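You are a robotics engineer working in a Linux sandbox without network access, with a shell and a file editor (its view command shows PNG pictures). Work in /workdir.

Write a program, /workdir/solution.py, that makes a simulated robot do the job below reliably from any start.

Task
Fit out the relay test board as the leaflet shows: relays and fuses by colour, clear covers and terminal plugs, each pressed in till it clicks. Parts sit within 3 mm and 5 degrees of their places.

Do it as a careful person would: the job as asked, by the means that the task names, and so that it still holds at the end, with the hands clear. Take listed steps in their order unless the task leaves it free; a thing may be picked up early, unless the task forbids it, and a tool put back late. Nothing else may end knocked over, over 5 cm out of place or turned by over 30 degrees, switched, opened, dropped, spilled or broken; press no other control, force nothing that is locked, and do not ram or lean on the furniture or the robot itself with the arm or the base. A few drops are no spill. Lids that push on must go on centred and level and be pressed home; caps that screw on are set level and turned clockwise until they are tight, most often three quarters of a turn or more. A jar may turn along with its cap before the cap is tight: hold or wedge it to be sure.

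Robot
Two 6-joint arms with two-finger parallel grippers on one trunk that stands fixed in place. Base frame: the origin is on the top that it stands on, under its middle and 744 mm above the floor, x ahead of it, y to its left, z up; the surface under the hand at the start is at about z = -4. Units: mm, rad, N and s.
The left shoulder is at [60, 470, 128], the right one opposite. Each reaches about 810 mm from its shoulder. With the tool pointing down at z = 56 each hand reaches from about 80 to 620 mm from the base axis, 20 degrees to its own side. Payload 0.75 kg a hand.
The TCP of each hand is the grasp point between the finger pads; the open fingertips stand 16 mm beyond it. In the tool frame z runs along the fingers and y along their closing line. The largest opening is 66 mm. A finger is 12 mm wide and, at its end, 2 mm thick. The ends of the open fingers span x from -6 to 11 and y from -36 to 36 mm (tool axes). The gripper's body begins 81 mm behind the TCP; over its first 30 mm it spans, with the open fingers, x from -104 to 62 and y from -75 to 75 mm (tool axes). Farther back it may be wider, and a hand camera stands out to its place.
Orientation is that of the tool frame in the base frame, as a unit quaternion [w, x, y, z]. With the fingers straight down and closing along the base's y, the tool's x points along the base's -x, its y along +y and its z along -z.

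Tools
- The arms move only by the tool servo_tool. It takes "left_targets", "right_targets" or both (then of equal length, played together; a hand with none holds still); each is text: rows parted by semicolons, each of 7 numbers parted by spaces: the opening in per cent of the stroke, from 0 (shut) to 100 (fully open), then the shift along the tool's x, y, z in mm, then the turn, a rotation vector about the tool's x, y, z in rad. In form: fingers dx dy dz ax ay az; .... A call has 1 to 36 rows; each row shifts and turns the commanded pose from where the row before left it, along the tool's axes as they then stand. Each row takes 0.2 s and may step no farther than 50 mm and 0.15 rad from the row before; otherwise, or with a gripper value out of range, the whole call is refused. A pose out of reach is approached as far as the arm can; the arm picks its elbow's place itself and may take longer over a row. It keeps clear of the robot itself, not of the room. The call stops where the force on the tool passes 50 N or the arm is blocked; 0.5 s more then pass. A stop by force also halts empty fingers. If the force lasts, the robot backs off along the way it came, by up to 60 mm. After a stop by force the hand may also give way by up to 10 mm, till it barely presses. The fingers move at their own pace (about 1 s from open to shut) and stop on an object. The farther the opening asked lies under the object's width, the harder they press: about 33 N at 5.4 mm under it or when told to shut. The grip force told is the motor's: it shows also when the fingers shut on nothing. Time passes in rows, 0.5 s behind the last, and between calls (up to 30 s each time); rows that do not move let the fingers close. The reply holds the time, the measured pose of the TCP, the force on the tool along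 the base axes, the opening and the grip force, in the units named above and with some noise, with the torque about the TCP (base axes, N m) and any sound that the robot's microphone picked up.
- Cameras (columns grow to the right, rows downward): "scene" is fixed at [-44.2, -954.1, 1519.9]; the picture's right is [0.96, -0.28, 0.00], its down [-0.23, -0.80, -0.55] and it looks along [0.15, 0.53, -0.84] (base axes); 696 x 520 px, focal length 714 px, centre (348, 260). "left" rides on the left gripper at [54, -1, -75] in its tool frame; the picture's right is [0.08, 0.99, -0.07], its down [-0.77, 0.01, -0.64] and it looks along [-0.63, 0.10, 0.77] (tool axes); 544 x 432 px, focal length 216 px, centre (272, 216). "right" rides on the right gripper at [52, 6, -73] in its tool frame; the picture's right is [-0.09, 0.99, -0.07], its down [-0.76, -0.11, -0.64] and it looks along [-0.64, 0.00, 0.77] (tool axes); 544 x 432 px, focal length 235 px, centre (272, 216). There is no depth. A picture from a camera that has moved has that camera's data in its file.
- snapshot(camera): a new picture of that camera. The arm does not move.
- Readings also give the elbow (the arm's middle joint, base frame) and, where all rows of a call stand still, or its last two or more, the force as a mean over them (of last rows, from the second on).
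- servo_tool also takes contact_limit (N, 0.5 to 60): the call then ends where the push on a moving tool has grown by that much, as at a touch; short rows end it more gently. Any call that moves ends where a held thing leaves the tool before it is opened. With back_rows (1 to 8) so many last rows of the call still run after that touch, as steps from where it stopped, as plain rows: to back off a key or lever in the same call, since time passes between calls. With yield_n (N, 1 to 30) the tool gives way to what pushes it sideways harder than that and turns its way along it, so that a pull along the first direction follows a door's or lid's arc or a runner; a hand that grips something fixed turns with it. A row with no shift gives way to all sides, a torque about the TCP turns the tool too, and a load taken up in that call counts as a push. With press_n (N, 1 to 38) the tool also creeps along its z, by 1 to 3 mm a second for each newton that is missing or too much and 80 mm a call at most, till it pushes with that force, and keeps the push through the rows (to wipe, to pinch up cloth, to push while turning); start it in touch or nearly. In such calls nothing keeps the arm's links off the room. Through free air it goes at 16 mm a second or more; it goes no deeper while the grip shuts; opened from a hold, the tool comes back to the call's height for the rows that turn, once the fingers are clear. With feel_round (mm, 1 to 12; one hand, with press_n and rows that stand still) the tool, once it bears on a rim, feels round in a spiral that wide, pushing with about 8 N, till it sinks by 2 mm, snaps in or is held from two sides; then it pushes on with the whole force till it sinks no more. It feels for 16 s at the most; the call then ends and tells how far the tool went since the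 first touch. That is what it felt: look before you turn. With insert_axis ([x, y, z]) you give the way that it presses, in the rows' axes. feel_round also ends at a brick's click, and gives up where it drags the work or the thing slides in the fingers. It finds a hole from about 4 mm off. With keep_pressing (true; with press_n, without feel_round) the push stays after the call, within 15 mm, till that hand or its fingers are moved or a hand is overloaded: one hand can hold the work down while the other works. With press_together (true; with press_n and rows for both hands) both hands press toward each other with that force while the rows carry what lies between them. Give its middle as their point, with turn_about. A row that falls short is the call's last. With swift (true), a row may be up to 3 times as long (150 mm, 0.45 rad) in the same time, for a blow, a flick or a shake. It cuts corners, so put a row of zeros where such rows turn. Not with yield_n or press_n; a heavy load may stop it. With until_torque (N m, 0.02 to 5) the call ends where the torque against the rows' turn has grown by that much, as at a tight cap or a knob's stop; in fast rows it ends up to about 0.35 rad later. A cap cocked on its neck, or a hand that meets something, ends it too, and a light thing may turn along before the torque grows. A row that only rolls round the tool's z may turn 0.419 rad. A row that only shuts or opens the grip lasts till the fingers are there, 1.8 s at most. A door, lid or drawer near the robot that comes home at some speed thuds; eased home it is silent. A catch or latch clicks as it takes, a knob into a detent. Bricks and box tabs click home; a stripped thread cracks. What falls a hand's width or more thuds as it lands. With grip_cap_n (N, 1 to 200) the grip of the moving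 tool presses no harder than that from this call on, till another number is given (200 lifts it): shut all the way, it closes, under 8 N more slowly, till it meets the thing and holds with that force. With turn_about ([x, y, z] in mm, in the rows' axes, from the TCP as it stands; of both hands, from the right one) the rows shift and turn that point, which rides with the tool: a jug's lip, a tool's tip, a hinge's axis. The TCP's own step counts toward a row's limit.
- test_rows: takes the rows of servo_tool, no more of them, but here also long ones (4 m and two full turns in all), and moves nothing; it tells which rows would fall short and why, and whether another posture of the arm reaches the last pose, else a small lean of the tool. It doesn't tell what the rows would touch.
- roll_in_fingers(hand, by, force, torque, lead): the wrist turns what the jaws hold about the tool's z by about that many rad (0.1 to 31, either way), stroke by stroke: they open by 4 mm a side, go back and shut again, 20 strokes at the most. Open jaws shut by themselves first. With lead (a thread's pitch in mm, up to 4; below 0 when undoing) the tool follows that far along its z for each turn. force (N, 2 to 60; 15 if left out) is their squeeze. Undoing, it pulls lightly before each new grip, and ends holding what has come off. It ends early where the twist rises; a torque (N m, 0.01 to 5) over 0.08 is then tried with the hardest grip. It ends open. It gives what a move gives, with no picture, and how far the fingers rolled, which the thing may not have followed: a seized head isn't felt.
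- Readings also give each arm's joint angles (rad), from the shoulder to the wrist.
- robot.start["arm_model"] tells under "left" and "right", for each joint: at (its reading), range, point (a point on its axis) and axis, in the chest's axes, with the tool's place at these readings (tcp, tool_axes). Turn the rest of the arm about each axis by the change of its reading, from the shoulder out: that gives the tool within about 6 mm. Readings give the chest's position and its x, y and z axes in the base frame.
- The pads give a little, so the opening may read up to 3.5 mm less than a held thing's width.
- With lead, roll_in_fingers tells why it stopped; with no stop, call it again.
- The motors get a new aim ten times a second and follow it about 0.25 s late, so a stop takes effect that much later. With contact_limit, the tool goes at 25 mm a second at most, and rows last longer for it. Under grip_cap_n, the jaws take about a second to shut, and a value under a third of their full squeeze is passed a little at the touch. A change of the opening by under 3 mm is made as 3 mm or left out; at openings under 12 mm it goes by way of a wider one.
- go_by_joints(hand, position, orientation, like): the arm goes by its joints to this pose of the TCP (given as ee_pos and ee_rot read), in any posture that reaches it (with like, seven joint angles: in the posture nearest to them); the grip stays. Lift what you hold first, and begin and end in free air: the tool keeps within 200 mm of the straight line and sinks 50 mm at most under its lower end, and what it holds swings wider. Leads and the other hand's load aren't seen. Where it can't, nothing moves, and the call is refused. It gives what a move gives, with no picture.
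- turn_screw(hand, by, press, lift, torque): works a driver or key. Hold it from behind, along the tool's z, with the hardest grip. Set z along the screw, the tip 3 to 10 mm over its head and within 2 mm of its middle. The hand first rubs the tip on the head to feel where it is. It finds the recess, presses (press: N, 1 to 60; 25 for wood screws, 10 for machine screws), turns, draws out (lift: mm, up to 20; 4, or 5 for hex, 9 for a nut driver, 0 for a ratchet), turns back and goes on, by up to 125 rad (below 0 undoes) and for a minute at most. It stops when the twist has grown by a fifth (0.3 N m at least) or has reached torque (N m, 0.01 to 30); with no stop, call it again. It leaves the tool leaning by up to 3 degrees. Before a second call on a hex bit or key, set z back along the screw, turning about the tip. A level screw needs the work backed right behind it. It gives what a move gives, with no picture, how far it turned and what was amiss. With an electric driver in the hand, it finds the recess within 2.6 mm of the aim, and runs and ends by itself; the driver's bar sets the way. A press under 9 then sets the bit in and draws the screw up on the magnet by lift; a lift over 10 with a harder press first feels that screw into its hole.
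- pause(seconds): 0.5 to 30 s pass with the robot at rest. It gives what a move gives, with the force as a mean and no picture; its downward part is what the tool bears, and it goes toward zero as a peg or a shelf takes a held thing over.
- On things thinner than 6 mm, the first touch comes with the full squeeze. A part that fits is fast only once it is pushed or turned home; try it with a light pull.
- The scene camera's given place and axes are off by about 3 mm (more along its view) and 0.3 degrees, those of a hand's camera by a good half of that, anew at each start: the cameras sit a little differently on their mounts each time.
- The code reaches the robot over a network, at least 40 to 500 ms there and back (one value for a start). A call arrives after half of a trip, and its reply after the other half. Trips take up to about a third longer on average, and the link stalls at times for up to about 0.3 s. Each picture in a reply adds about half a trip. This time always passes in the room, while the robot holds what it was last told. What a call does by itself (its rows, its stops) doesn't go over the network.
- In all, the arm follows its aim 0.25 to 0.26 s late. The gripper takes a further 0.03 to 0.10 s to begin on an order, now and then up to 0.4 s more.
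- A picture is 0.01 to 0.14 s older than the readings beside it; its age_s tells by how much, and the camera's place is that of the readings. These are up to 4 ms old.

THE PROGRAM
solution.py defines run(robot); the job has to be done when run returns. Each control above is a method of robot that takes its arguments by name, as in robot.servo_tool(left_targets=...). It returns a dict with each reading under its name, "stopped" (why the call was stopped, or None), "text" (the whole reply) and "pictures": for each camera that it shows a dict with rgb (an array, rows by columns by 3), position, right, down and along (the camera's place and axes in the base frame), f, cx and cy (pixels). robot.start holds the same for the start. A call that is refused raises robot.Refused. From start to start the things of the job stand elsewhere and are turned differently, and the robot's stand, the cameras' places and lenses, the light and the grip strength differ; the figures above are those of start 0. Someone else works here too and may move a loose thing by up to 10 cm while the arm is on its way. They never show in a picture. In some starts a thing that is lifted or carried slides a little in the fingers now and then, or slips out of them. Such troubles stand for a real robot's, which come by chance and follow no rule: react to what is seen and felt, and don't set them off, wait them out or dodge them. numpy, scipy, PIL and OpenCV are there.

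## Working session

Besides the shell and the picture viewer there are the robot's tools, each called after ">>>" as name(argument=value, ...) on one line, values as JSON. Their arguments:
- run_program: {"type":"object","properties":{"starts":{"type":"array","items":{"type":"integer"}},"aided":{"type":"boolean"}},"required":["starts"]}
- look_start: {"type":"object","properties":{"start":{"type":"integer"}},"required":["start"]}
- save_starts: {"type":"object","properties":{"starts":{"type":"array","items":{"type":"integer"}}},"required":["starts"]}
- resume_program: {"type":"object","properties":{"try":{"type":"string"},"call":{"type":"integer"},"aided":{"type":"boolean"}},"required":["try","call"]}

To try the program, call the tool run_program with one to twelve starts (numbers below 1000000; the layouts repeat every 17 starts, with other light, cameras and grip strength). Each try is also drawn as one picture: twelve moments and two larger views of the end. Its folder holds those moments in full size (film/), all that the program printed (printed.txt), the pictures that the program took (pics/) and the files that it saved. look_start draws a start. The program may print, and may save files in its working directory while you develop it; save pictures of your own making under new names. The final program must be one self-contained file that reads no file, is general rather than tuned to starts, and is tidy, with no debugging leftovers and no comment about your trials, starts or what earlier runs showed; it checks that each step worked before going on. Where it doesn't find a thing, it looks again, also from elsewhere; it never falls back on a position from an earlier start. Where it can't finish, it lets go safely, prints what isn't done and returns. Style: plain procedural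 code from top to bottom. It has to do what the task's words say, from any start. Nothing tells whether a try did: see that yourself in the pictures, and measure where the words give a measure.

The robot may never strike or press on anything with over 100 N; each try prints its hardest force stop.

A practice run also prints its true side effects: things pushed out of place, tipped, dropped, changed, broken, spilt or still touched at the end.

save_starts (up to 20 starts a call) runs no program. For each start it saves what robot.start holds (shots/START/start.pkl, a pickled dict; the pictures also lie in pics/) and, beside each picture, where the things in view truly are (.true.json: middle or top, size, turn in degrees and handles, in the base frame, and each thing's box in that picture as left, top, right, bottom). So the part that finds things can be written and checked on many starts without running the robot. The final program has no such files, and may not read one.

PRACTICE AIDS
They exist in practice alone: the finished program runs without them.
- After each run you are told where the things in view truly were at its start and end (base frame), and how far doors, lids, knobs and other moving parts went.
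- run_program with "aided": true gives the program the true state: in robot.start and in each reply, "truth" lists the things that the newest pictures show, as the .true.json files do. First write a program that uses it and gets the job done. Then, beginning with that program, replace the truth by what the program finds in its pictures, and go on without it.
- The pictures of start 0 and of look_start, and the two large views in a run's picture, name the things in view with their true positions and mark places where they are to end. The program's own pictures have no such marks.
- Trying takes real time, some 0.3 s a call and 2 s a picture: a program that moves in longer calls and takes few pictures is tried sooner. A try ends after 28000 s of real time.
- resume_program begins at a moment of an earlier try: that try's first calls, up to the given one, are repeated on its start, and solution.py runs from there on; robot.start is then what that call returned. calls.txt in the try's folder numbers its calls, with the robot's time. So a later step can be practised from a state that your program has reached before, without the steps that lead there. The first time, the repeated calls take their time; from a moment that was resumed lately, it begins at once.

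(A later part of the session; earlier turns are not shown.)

```bash
cd /workdir && ls -la . src dev tmp | head -150 && wc -l src/*
```

```text
.:
total 116
drwxr-xr-x  9 agent agent  4096 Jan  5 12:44 .
drwxr-xr-x 22 root  root   4096 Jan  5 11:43 ..
drwxr-xr-x  2 agent agent  4096 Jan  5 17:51 dev
drwxr-xr-x  2 agent agent  4096 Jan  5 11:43 pics
drwxr-xr-x 25 agent agent  4096 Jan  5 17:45 runs
drwxr-xr-x 22 agent agent  4096 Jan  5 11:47 shots
-rw-r--r--  1 agent agent 72288 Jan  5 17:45 solution.py
drwxr-xr-x  2 agent agent  4096 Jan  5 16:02 src
drwxr-xr-x  3 agent agent  4096 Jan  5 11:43 start0
drwxr-xr-x  4 agent agent  4096 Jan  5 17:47 tmp

dev:
total 72
drwxr-xr-x 2 agent agent 4096 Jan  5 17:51 .
drwxr-xr-x 9 agent agent 4096 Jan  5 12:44 ..
-rw-r--r-- 1 agent agent 3930 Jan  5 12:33 ann_board.py
-rw-r--r-- 1 agent agent 2202 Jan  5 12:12 base0.py
-rw-r--r-- 1 agent agent  169 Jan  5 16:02 build.py
-rw-r--r-- 1 agent agent  439 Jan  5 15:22 dump.py
-rw-r--r-- 1 agent agent  276 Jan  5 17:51 ed.py
-rw-r--r-- 1 agent agent  645 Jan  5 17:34 embed.py
-rw-r--r-- 1 agent agent 1085 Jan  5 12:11 kin.py
-rwxr-xr-x 1 agent agent  358 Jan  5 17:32 lg.sh
-rw-r--r-- 1 agent agent 5236 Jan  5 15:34 models.py
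-rw-r--r-- 1 agent agent  805 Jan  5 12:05 mont.py
-rw-r--r-- 1 agent agent 9302 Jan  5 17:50 pm.py
-rw-r--r-- 1 agent agent 1965 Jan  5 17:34 rec.py
-rw-r--r-- 1 agent agent 1018 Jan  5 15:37 sh.py

src:
total 108
drwxr-xr-x 2 agent agent  4096 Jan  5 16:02 .
drwxr-xr-x 9 agent agent  4096 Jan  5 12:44 ..
-rw-r--r-- 1 agent agent  2033 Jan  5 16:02 a_geometry.py
-rw-r--r-- 1 agent agent  6246 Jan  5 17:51 b_shapes.py
-rw-r--r-- 1 agent agent  9185 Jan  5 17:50 c_arm.py
-rw-r--r-- 1 agent agent 15101 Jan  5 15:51 d_vision.py
-rw-r--r-- 1 agent agent  4901 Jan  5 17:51 e_board.py
-rw-r--r-- 1 agent agent 10043 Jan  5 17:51 f_parts.py
-rw-r--r-- 1 agent agent 12753 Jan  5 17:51 g_plan.py
-rw-r--r-- 1 agent agent 13526 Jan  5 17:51 h_work.py
-rw-r--r-- 1 agent agent  5361 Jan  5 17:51 i_run.py

tmp:
total 47040
drwxr-xr-x 4 agent agent    4096 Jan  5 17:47 .
drwxr-xr-x 9 agent agent    4096 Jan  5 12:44 ..
-rw-r--r-- 1 agent agent 1547830 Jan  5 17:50 a.png
-rw-r--r-- 1 agent agent    1670 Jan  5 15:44 a.py
-rw-r--r-- 1 agent agent  146843 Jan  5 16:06 b.png
-rw-r--r-- 1 agent agent    1004 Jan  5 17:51 b.py
-rw-r--r-- 1 agent agent    3063 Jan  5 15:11 boards.pkl
-rw-r--r-- 1 agent agent 3364347 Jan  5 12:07 c.png
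-rw-r--r-- 1 agent agent    1397 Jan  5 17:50 c.py
-rw-r--r-- 1 agent agent    1643 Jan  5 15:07 cal.py
-rw-r--r-- 1 agent agent     566 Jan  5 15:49 cal0.pkl
-rw-r--r-- 1 agent agent     566 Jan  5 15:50 cal11.pkl
-rw-r--r-- 1 agent agent     566 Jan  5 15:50 cal12.pkl
-rw-r--r-- 1 agent agent     566 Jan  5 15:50 cal13.pkl
-rw-r--r-- 1 agent agent     566 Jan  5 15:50 cal14.pkl
-rw-r--r-- 1 agent agent     566 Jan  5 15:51 cal15.pkl
-rw-r--r-- 1 agent agent     566 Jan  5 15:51 cal16.pkl
-rw-r--r-- 1 agent agent     566 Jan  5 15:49 cal2.pkl
-rw-r--r-- 1 agent agent     566 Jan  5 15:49 cal3.pkl
-rw-r--r-- 1 agent agent     566 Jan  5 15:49 cal5.pkl
-rw-r--r-- 1 agent agent     566 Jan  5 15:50 cal7.pkl
-rw-r--r-- 1 agent agent     566 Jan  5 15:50 cal8.pkl
-rw-r--r-- 1 agent agent  589203 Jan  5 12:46 cover.png
-rw-r--r-- 1 agent agent    2259 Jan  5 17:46 d.py
-rw-r--r-- 1 agent agent    2025 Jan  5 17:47 d2.py
-rw-r--r-- 1 agent agent  421999 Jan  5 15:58 det0.pkl
-rw-r--r-- 1 agent agent  367495 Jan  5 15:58 det1.pkl
-rw-r--r-- 1 agent agent    2787 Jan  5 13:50 e1.py
-rw-r--r-- 1 agent agent    1139 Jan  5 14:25 e2.py
-rw-r--r-- 1 agent agent     565 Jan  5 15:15 e3.py
-rw-r--r-- 1 agent agent    1598 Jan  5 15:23 e4.py
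-rw-r--r-- 1 agent agent    1299 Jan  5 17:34 e5.py
-rw-r--r-- 1 agent agent     694 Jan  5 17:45 e6.py
-rw-r--r-- 1 agent agent    1314 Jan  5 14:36 fing.py
-rw-r--r-- 1 agent agent    1794 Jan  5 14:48 fing2.py
-rw-r--r-- 1 agent agent    2487 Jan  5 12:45 fitdims.py
-rw-r--r-- 1 agent agent 1580398 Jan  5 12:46 fuse.png
-rw-r--r-- 1 agent agent 2119625 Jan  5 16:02 job0.pkl
-rw-r--r-- 1 agent agent 2119189 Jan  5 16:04 job11.pkl
-rw-r--r-- 1 agent agent 2119407 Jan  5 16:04 job12.pkl
-rw-r--r-- 1 agent agent 2119843 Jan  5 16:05 job13.pkl
-rw-r--r-- 1 agent agent 2119189 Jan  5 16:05 job14.pkl
-rw-r--r-- 1 agent agent 2119189 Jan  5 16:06 job15.pkl
-rw-r--r-- 1 agent agent 2119398 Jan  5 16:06 job16.pkl
-rw-r--r-- 1 agent agent 2119189 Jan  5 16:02 job2.pkl
-rw-r--r-- 1 agent agent 2119398 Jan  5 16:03 job3.pkl
-rw-r--r-- 1 agent agent 2118971 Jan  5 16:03 job5.pkl
-rw-r--r-- 1 agent agent 2118971 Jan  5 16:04 job7.pkl
-rw-r--r-- 1 agent agent 2119407 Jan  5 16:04 job8.pkl
-rw-r--r-- 1 agent agent    5425 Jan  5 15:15 lib.py
-rw-r--r-- 1 agent agent     382 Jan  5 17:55 o0
-rw-r--r-- 1 agent agent     401 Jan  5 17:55 o1
-rw-r--r-- 1 agent agent  168035 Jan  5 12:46 obs_board.pkl
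-rw-r--r-- 1 agent agent   11310 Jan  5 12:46 obs_cover.pkl
-rw-r--r-- 1 agent agent   81906 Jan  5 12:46 obs_fuse.pkl
-rw-r--r-- 1 agent agent   77485 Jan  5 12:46 obs_plug.pkl
-rw-r--r-- 1 agent agent   61563 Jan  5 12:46 obs_relay.pkl
-rw-r--r-- 1 agent agent 1649834 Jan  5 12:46 plug.png
-rw-r--r-- 1 agent agent 2044633 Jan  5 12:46 relay.png
-rw-r--r-- 1 agent agent 3426768 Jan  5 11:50 sc0.png
-rw-r--r-- 1 agent agent 3555161 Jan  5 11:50 sc1.png
-rw-r--r-- 1 agent agent 3430588 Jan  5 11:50 sc2.png
-rw-r--r-- 1 agent agent     713 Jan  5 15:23 stiff.py
-rw-r--r-- 1 agent agent     618 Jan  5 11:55 tab.py
drwxr-xr-x 2 agent agent    4096 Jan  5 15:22 v
drwxr-xr-x 2 agent agent    4096 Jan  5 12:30 w
   78 src/a_geometry.py
  134 src/b_shapes.py
  210 src/c_arm.py
  270 src/d_vision.py
  100 src/e_board.py
  186 src/f_parts.py
  251 src/g_plan.py
  281 src/h_work.py
   97 src/i_run.py
 1607 total
```

```bash
cd /workdir && cat src/a_geometry.py src/b_shapes.py src/c_arm.py
```

```text
"""Fits out the relay test board: relays, covers, fuses and terminal plugs."""
import re
from functools import lru_cache
from itertools import product

import cv2
import numpy as np
from scipy.optimize import least_squares
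from scipy.spatial import ConvexHull
from scipy.spatial.transform import Rotation


# ---------------------------------------------------------------- poses (4 x 4, mm)

def unit(v):
    return v / np.maximum(np.linalg.norm(v, axis=-1, keepdims=True), 1e-9)


def rotation(vector):
    return cv2.Rodrigues(np.asarray(vector, float))[0]


def turn_of(matrix):
    return Rotation.from_matrix(matrix[:3, :3]).as_rotvec()


def frame(place=(0, 0, 0), axes=None):
    pose = np.eye(4)
    pose[:3, 3] = place
    if axes is not None:
        pose[:3, :3] = axes[:3, :3]
    return pose


def about(axis, degrees):
    return frame(axes=rotation(np.eye(3)["xyz".index(axis)] * np.radians(degrees)))


def up(height):
    return frame((0, 0, height))


def inverse(pose):
    return frame(-pose[:3, :3].T @ pose[:3, 3], pose[:3, :3].T)


def carry(pose, points):
    return np.asarray(points, float) @ pose[:3, :3].T + pose[:3, 3]


def nudged(pose, step):
    """The pose shifted by step[:3] and turned about its own origin by step[3:]."""
    return frame(pose[:3, 3] + step[:3], rotation(step[3:]) @ pose[:3, :3])


def gap(pose, goal):
    """The step that nudges pose into goal."""
    return np.r_[goal[:3, 3] - pose[:3, 3], turn_of(goal[:3, :3] @ pose[:3, :3].T)]


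def heading(pose):
    return np.degrees(np.arctan2(pose[1, 0], pose[0, 0]))


def tilt(pose):
    return np.degrees(np.arccos(np.clip(pose[2, 2], -1, 1)))


def wrapped(degrees, period=360):
    return (degrees + period / 2) % period - period / 2


def spread(shift, degrees, axes=np.eye(3)):
    """How firmly a pose is known (its inverse covariance), from its standard deviations along these axes."""
    both = np.kron(np.eye(2), axes[:3, :3])
    return both / np.r_[np.ones(3) * shift, np.radians(np.ones(3) * degrees)] ** 2 @ both.T


# ---------------------------------------------------------------- shapes
# A shape is a list of convex faces (corners, paint). Its x points to the board's back,
# its y to the left and its z up. All shapes share one size factor, which is measured.

PAINT = {
    "black": (0.2, 0.2, 0.21), "slot": (0.07, 0.07, 0.07), "iron": (0.43, 0.45, 0.47),
    "metal": (0.8, 0.8, 0.82), "white": (1.0, 1.0, 0.97), "cream": (1.0, 0.98, 0.92),
    "copper": (0.58, 0.35, 0.21), "blue": (0.19, 0.33, 0.72), "yellow": (0.74, 0.62, 0.18),
    "red": (0.8, 0.25, 0.2), "green": (0.29, 0.65, 0.39), "laminate": (0.14, 0.48, 0.28),
    "clear": (0.8, 0.72, 0.5), "finger": (0.15, 0.15, 0.15)}
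PAINTS = list(PAINT)
CHANNELS = 54.4 * np.array([1.5, 0.5, -0.5, -1.5])


def prism(outline, z0, z1, paint):
    """An upright prism over an anticlockwise outline: its sides, then its top and bottom."""
    low, high = [np.c_[outline, np.full(len(outline), z)] for z in (z0, z1)]
    sides = [(np.array([low[i - 1], low[i], high[i], high[i - 1]]), paint) for i in range(len(low))]
    return sides + [(high, paint), (low[::-1], paint)]


def loft(one, other, paint):
    """The solid between two outlines in space."""
    middle = np.vstack([one, other]).mean(0)
    faces = [one, other]
    for i in range(len(one)):
        faces += [np.array([one[i - 1], one[i], other[i]]), np.array([one[i - 1], other[i], other[i - 1]])]
    return [(f if np.cross(f[1] - f[0], f[2] - f[0]) @ (f[0] - middle) > 0 else f[::-1], paint) for f in faces]


def oblong(x0, x1, half, y=0):
    return np.array([(x0, y - half), (x1, y - half), (x1, y + half), (x0, y + half)], float)


def circle(x, y, radius, corners=20):
    angle = np.arange(corners) * 2 * np.pi / corners
    return np.c_[x + radius * np.cos(angle), y + radius * np.sin(angle)]


def box(x0, x1, half, z0, z1, paint, y=0):
    return prism(oblong(x0, x1, half, y), z0, z1, paint)


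def top_mark(outline, z, paint):
    return [(np.c_[outline, np.full(len(outline), z + 0.05)], paint)]


def front_mark(x, half, z0, z1, paint, y=0):
    corners = [(y + half, z0), (y - half, z0), (y - half, z1), (y + half, z1)]
    return [(np.c_[np.full(4, x - 0.05), corners], paint)]


def label_faces(kind, y, colour):
    """The colour label on the front of a relay socket or a fuse holder."""
    x, z0, z1 = (17.48, 1.56, 8.72) if kind == "relay" else (-11.76, 2.65, 9.94)
    return front_mark(x, 10.31, z0, z1, colour, y)


def board_faces():
    faces = box(-69.4, 69.4, 116.7, -16.1, -3.6, "metal") + top_mark(oblong(-65.14, 65.14, 112.53), -0.05, "laminate")
    for x, y in oblong(-60.11, 60.11, 107.43):
        faces += top_mark(circle(x, y, 2.52, 10), 0.6, "metal")
    for y in CHANNELS:
        faces += box(17.48, 59.75, 18.16, 0, 11.15, "black", y) + box(-11.76, 0.35, 16.61, 0, 13.47, "black", y)
        faces += top_mark(oblong(-7.85, -3.34, 13.31, y), 13.47, "slot")
        faces += box(-48.45, -47.47, 13.51, 0, 10.76, "green", y) + box(-35.58, -33.12, 13.43, 0, 16.26, "green", y)
        for side, x in ((1, 26.71), (-1, 42.78)):
            faces += top_mark(oblong(x, x + 4.04, 11.26, y), 11.15, "slot")
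            faces += box(-47.47, -35.58, 0.49, 0, 10.76, "green", y + side * 13.02)
            stroke = oblong(-3.4, 3.4, 0.92) @ [[1, 0.73 * side], [0, 1]]
            faces += top_mark(stroke + (-57.96, y + 2.86), 0.05, "white")
    return faces


def relay_faces(colour):
    faces = box(-17.04, 17.04, 14, 6.5, 12.29, "black") + front_mark(-17.04, 10.36, 8.62, 11.02, "metal")
    for z0, z1 in ((12.29, 13.64), (35.46, 37.03)):
        faces += prism(circle(-3.92, 0, 12.14), z0, z1, "cream")
    for z0, z1, paint in ((13.64, 17.3, "copper"), (17.3, 31.49, colour), (31.49, 35.46, "copper")):
        faces += prism(circle(-3.92, 0, 11.05), z0, z1, paint)[:-2]
    faces += box(-7.6, 10.52, 7.87, 37.03, 39.2, "iron") + box(9.15, 10.52, 8.64, 12.29, 37.03, "black")
    faces += box(11.83, 13, 9.94, 12.29, 36.67, "black")
    for y in (-7.74, 0, 7.74):
        faces += box(13.16, 14.06, 2.05, 12.29, 39.83, "copper", y)
    return faces


def cover_faces(colour):
    return box(-19.5, 19.5, 16.5, 0, 39.3, colour)


def fuse_faces(colour):
    faces = box(-3.59, 3.59, 14.32, 11.32, 30.26, colour) + box(-4.42, 4.42, 14.5, 30.26, 32.2, colour)
    for side in (-1, 1):
        faces += top_mark(oblong(-0.96, 0.96, 1.36, 11.4 * side), 32.5, "metal")
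        faces += box(-1, 1, 3.6, 0, 11.32, "metal", 7 * side)
    return faces


def plug_faces(colour):
    faces = box(-8.29, 8.29, 12, 8.47, 25.2, colour) + box(-1.5, 6.8, 10.6, 0, 8.47, colour)
    for y in (-7.8, 0, 7.8):
        faces += top_mark(circle(1.28, y, 2.89, 12), 25.2, "black") + top_mark(circle(1.28, y, 1.85, 12), 25.25, "metal")
        faces += front_mark(-8.29, 2.59, 12.2, 18.55, "black", y)
    return faces


def blade_faces(width):
    """The fingers' tapering ends, in the tool's frame."""
    tip = np.array([(7.7, 0, 15.9), (-2.1, 0, 15.9), (-2.1, 1.7, 15.9), (7.7, 1.7, 15.9)])
    root = np.array([(15.2, 4.5, -34), (-20.3, 5.05, -34), (-20.3, 24, -34), (17.5, 24, -34)])
    ends = np.array([tip, root]) + (0, width / 2, 0)
    return loft(*ends, "finger") + loft(*ends * (1, -1, 1), "finger")


def knuckle_faces(width):
    outline = np.array([(16, -33), (25, -42), (27.5, -52), (23, -80), (-19, -80), (-25, -56), (-17.7, -33)])
    ends = np.array([np.insert(outline, 1, y + width / 2, 1) for y in (4.3, 24)])
    return loft(*ends, "finger") + loft(*ends * (1, -1, 1), "finger")


def mesh(faces, size=1.0):
    """The arrays that drawing and fitting need: corners, planes, colours and edges."""
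    corners = np.vstack([face for face, _ in faces]) * size
    counts = np.array([len(face) for face, _ in faces])
    first = np.cumsum(counts) - counts
    normals = unit(np.cross(corners[first + 1] - corners[first], corners[first + 2] - corners[first]))
    following = np.arange(len(corners)) + 1
    following[first + counts - 1] = first
    return {"corners": corners, "first": first, "counts": counts, "normals": normals, "size": size,
            "following": following, "owner": np.repeat(np.arange(len(faces)), counts),
            "paint": np.array([PAINTS.index(paint) for _, paint in faces])}


# ---------------------------------------------------------------- the arms
# "joints" are the readings. The true angles differ from them by "error", which is measured
# on the board. "aim" is where the command would bring the joints, sagging, if they had no
# friction; with it, each trails its aim by its "play".

JOINTS = [0, 1, 3, 4, 5, 6]
PLAY = np.array([[2.1, 1, 4, 2, 3.3, 2.5], [0, 14.5, 5, 0, 0, 0]]) / 1000
SAG = np.array([0, -25, -15, -24, -20, 0]) / 1000
STIFFNESS = np.array([300, 230, 330, 130, 130, 100]) * 1000.0
STROKE = 66.0
TIP = np.array([2.8, 0, 16])
DOWN = frame(axes=np.diag([-1.0, 1.0, -1.0]))


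def forward(arm, angles):
    """The tool's pose at these joint angles, its Jacobian and the joints' places."""
    chain, axes, points = np.eye(4), [], []
    for axis, point, angle in zip(arm["axes"], arm["points"], angles - arm["zero"]):
        axes.append(chain[:3, :3] @ axis)
        points.append(carry(chain, point))
        turn = rotation(axis * angle)
        chain = chain @ frame(point - turn @ point, turn)
    pose = chain @ arm["tool"]
    return pose, np.vstack([np.cross(axes, pose[:3, 3] - points).T, np.transpose(axes)]), points


def levers(arm, joints):
    return forward(arm, joints)[1][2] / 500


def play(arm, joints):
    return PLAY[0] + PLAY[1] * np.abs(levers(arm, joints))


def command_for(arm, aim):
    return forward(arm, aim - SAG * levers(arm, aim))[0]


def bend(arm, joints, error):
    """How far the true angles lie from the readings: an offset, and a flex that grows with the lever."""
    return error[:6] + error[6:] * levers(arm, joints)


def true_pose(arm, joints, error):
    return forward(arm, joints + bend(arm, joints, error))[0]


def posture(arm, goal, margin=0.08):
    """The joint readings at which the tool truly stands at the goal, or None if it can't."""
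    angles = arm["zero"].copy()
    now, then = [pose[:3, 3] - 200 * pose[:3, 2] - arm["points"][1] for pose in (arm["tool"], goal)]
    if np.linalg.norm(then) > 615:
        return None
    angles[0] += arm["axes"][0, 2] * np.arctan2(now[0] * then[1] - now[1] * then[0], now[:2] @ then[:2])
    pose, jacobian, _ = forward(arm, angles)
    angles[5] += gap(pose, goal)[3:] @ jacobian[3:, 5]
    for _ in range(16):
        pose, jacobian, _ = forward(arm, angles)
        step = np.linalg.lstsq(jacobian, gap(pose, goal), rcond=None)[0]
        angles += step / max(1, np.abs(step).max() / 0.5)
        if np.abs(step).max() < 1e-3:
            joints = wrapped(angles - bend(arm, angles, arm["error"]), 2 * np.pi)
            room = np.r_[joints - arm["range"][:, 0], arm["range"][:, 1] - joints, joints[[2, 4]] - 0.3]
            return joints if room.min() > margin else None
    return None


def take_readings(arm, reply):
    side = arm["side"]
    arm["joints"] = np.array(reply[side + "_joint angles"])[JOINTS]
    arm["pose"] = true_pose(arm, arm["joints"], arm["error"])
    arm["width"] = reply[side + "_width"]
    arm["force"] = np.array(reply[side + "_wrist_force"])


def arm_of(robot, side):
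    model = robot.start["arm_model"][side]
    chest = np.array(robot.start["chest position"])
    arm = {"robot": robot, "side": side, "sign": 1 if side == "left" else -1,
           "zero": np.array(model["at"])[JOINTS], "range": np.array(model["range"])[JOINTS],
           "axes": unit(np.array(model["axis"])[JOINTS]), "points": np.array(model["point"])[JOINTS] + chest,
           "tool": frame(model["tcp"] + chest, Rotation.from_matrix(np.transpose(model["tool_axes"])).as_matrix()),
           "opening": STROKE, "error": np.zeros(12), "doubt": 1.0, "clicked": False, "sightings": []}
    take_readings(arm, robot.start)
    arm["aim"] = arm["joints"]
    return arm


def rows_for(arm, aims):
    commands = [command_for(arm, aim) for aim in [arm["aim"], *aims]]
    steps = [inverse(before) @ after for before, after in zip(commands, commands[1:])]
    rows = [np.r_[100 * arm["opening"] / STROKE, step[:3, 3], turn_of(step)] for step in steps]
    return {arm["side"] + "_targets": "; ".join(" ".join("%.6f" % value for value in row) for row in rows)}


def send(arm, aims, free=False):
    """Commands these aims, one row each; false if the arm didn't get through them.

    After a move through free air, the readings correct the idea of where the aim lies.
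    """
    for first in range(0, len(aims), 36):
        expected = arm["joints"]
        for aim in aims[first:first + 36]:
            expected = np.clip(expected, aim - play(arm, aim), aim + play(arm, aim))
        try:
            reply = arm["robot"].servo_tool(**rows_for(arm, aims[first:first + 36]))
        except arm["robot"].Refused as refusal:
            debug("REFUSED", refusal)
            return False
        take_readings(arm, reply)
        for sound in re.findall("snap|click|pop", " ".join(re.findall("heard.*", reply["text"]))):
            arm["clicked"] = sound != "pop"
        if reply["stopped"] or "out of reach" in reply["text"]:
            arm["aim"], arm["doubt"] = arm["joints"], 1.0
            return False
        arm["aim"] = aim
        if free:
            arm["aim"] = aim + arm["doubt"] * (arm["joints"] - expected)
            arm["doubt"] = max(arm["doubt"] / (1 + arm["doubt"]), 0.25)
    return True


def clears_body(arm, pose):
    """Asks the robot whether the arm can come down to this pose without meeting the robot itself."""
    aims = [posture(arm, up(height) @ pose, 0.01) for height in (30, -5)]
    if any(aim is None for aim in aims):
        return False
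    rows = rows_for(arm, list(np.linspace(arm["aim"], aims[0], 5)[1:]) + aims[1:])
    return not re.search(r"fall short: row [\d, ]*5", arm["robot"].test_rows(**rows)["text"])


def in_rows(arm, aims):
    """The aims, with others put between them where a step is too long for one row."""
    rows = [arm["aim"]]
    for aim in aims:
        step = gap(forward(arm, rows[-1])[0], forward(arm, aim)[0])
        count = int(max(np.linalg.norm(step[:3]) / 42, np.linalg.norm(step[3:]) / 0.13)) + 1
        rows += list(np.linspace(rows[-1], aim, count + 1)[1:])
    return rows[1:]


def led(arm, path):
    """The aims that take the joints along a path of readings: each leads its joint by the play."""
    aims, before = [], arm["joints"]
    lead = np.clip((arm["aim"] - before) / play(arm, before), -1, 1)
    for joints in path:
        moves = np.abs(joints - before) > 0.0009
        lead = np.where(moves, np.sign(joints - before), lead)
        before = np.where(moves, joints, before)
        aims.append(before + lead * play(arm, before))
    return in_rows(arm, aims)


def straight(arm, goal, stride):
    """The joint readings along a straight line to the goal, as far as they are within reach."""
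    step = gap(arm["pose"], goal)
    count = int(max(np.linalg.norm(step[:3]) / stride, np.linalg.norm(step[3:]) / 0.08)) + 1
    path = [posture(arm, nudged(arm["pose"], step * (i + 1) / count), 0.01) for i in range(count)]
    return [joints for joints in path if joints is not None and np.abs(joints - arm["joints"]).max() < 2] or [arm["joints"]]


def swing(arm, start, goal):
    """The joint readings from one posture to another, in steps that fit into rows."""
    poses = [forward(arm, start + (goal - start) * i / 8)[0] for i in range(9)]
    steps = np.array([gap(a, b) for a, b in zip(poses, poses[1:])]).reshape(8, 2, 3)
    count = int(8 * np.max(np.linalg.norm(steps, axis=2) / (28, 0.1))) + 1
    return [start + (goal - start) * part for part in np.r_[0.3 / count, (np.arange(count) + 0.7) / count, 1]]


def glide(arm, goal, stride=12.0, free=True):
    return send(arm, led(arm, straight(arm, goal, stride)), free)


def grip(arm, opening):
    arm["opening"] = float(np.clip(opening, 0, STROKE))
    return send(arm, [arm["aim"]] * 2)


def press(arm, goal, newtons):
    """Aims at the goal, and so much beyond it that the fingertips push straight down with this force."""
    aim = led(arm, straight(arm, goal, 50))[-1]
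    push = np.array([0, 0, -newtons])
    aim = aim + forward(arm, aim)[1].T @ np.r_[push, np.cross(goal[:3, :3] @ TIP, push)] / STIFFNESS
    return send(arm, in_rows(arm, list(np.linspace(arm["aim"], aim, 6)[1:]) + [aim]))


def relax(arm):
    return send(arm, in_rows(arm, np.linspace(arm["aim"], arm["joints"], 4)[1:]))


def bear_down(arm, home, most):
    """Presses towards a pose, harder step by step, till it clicks, the fingers slide past it or the force is reached."""
    for newtons in range(9, most + 14, 7):
        if arm["clicked"] or not press(arm, home, newtons):
            break
        debug("press", newtons, arm["force"], gap(home, arm["pose"])[:3], arm["clicked"], arm["width"])
        if arm["force"][2] > most or arm["pose"][2, 3] < home[2, 3] - 3:
            break
    relax(arm)


def wiggle(arm, radius):
    """Circles the fingertips by the wrist, so that a part resting on a rim finds its way in."""
    aims = []
    for step in range(1, 17):
        lean = np.array([0, 0, 0, np.cos(step * np.pi / 4), np.sin(step * np.pi / 4), 0])
        aims.append(arm["aim"] + lean * (PLAY[0] + radius / 225 * min(step / 8, 1)))
    return send(arm, aims + [arm["aim"]])
```

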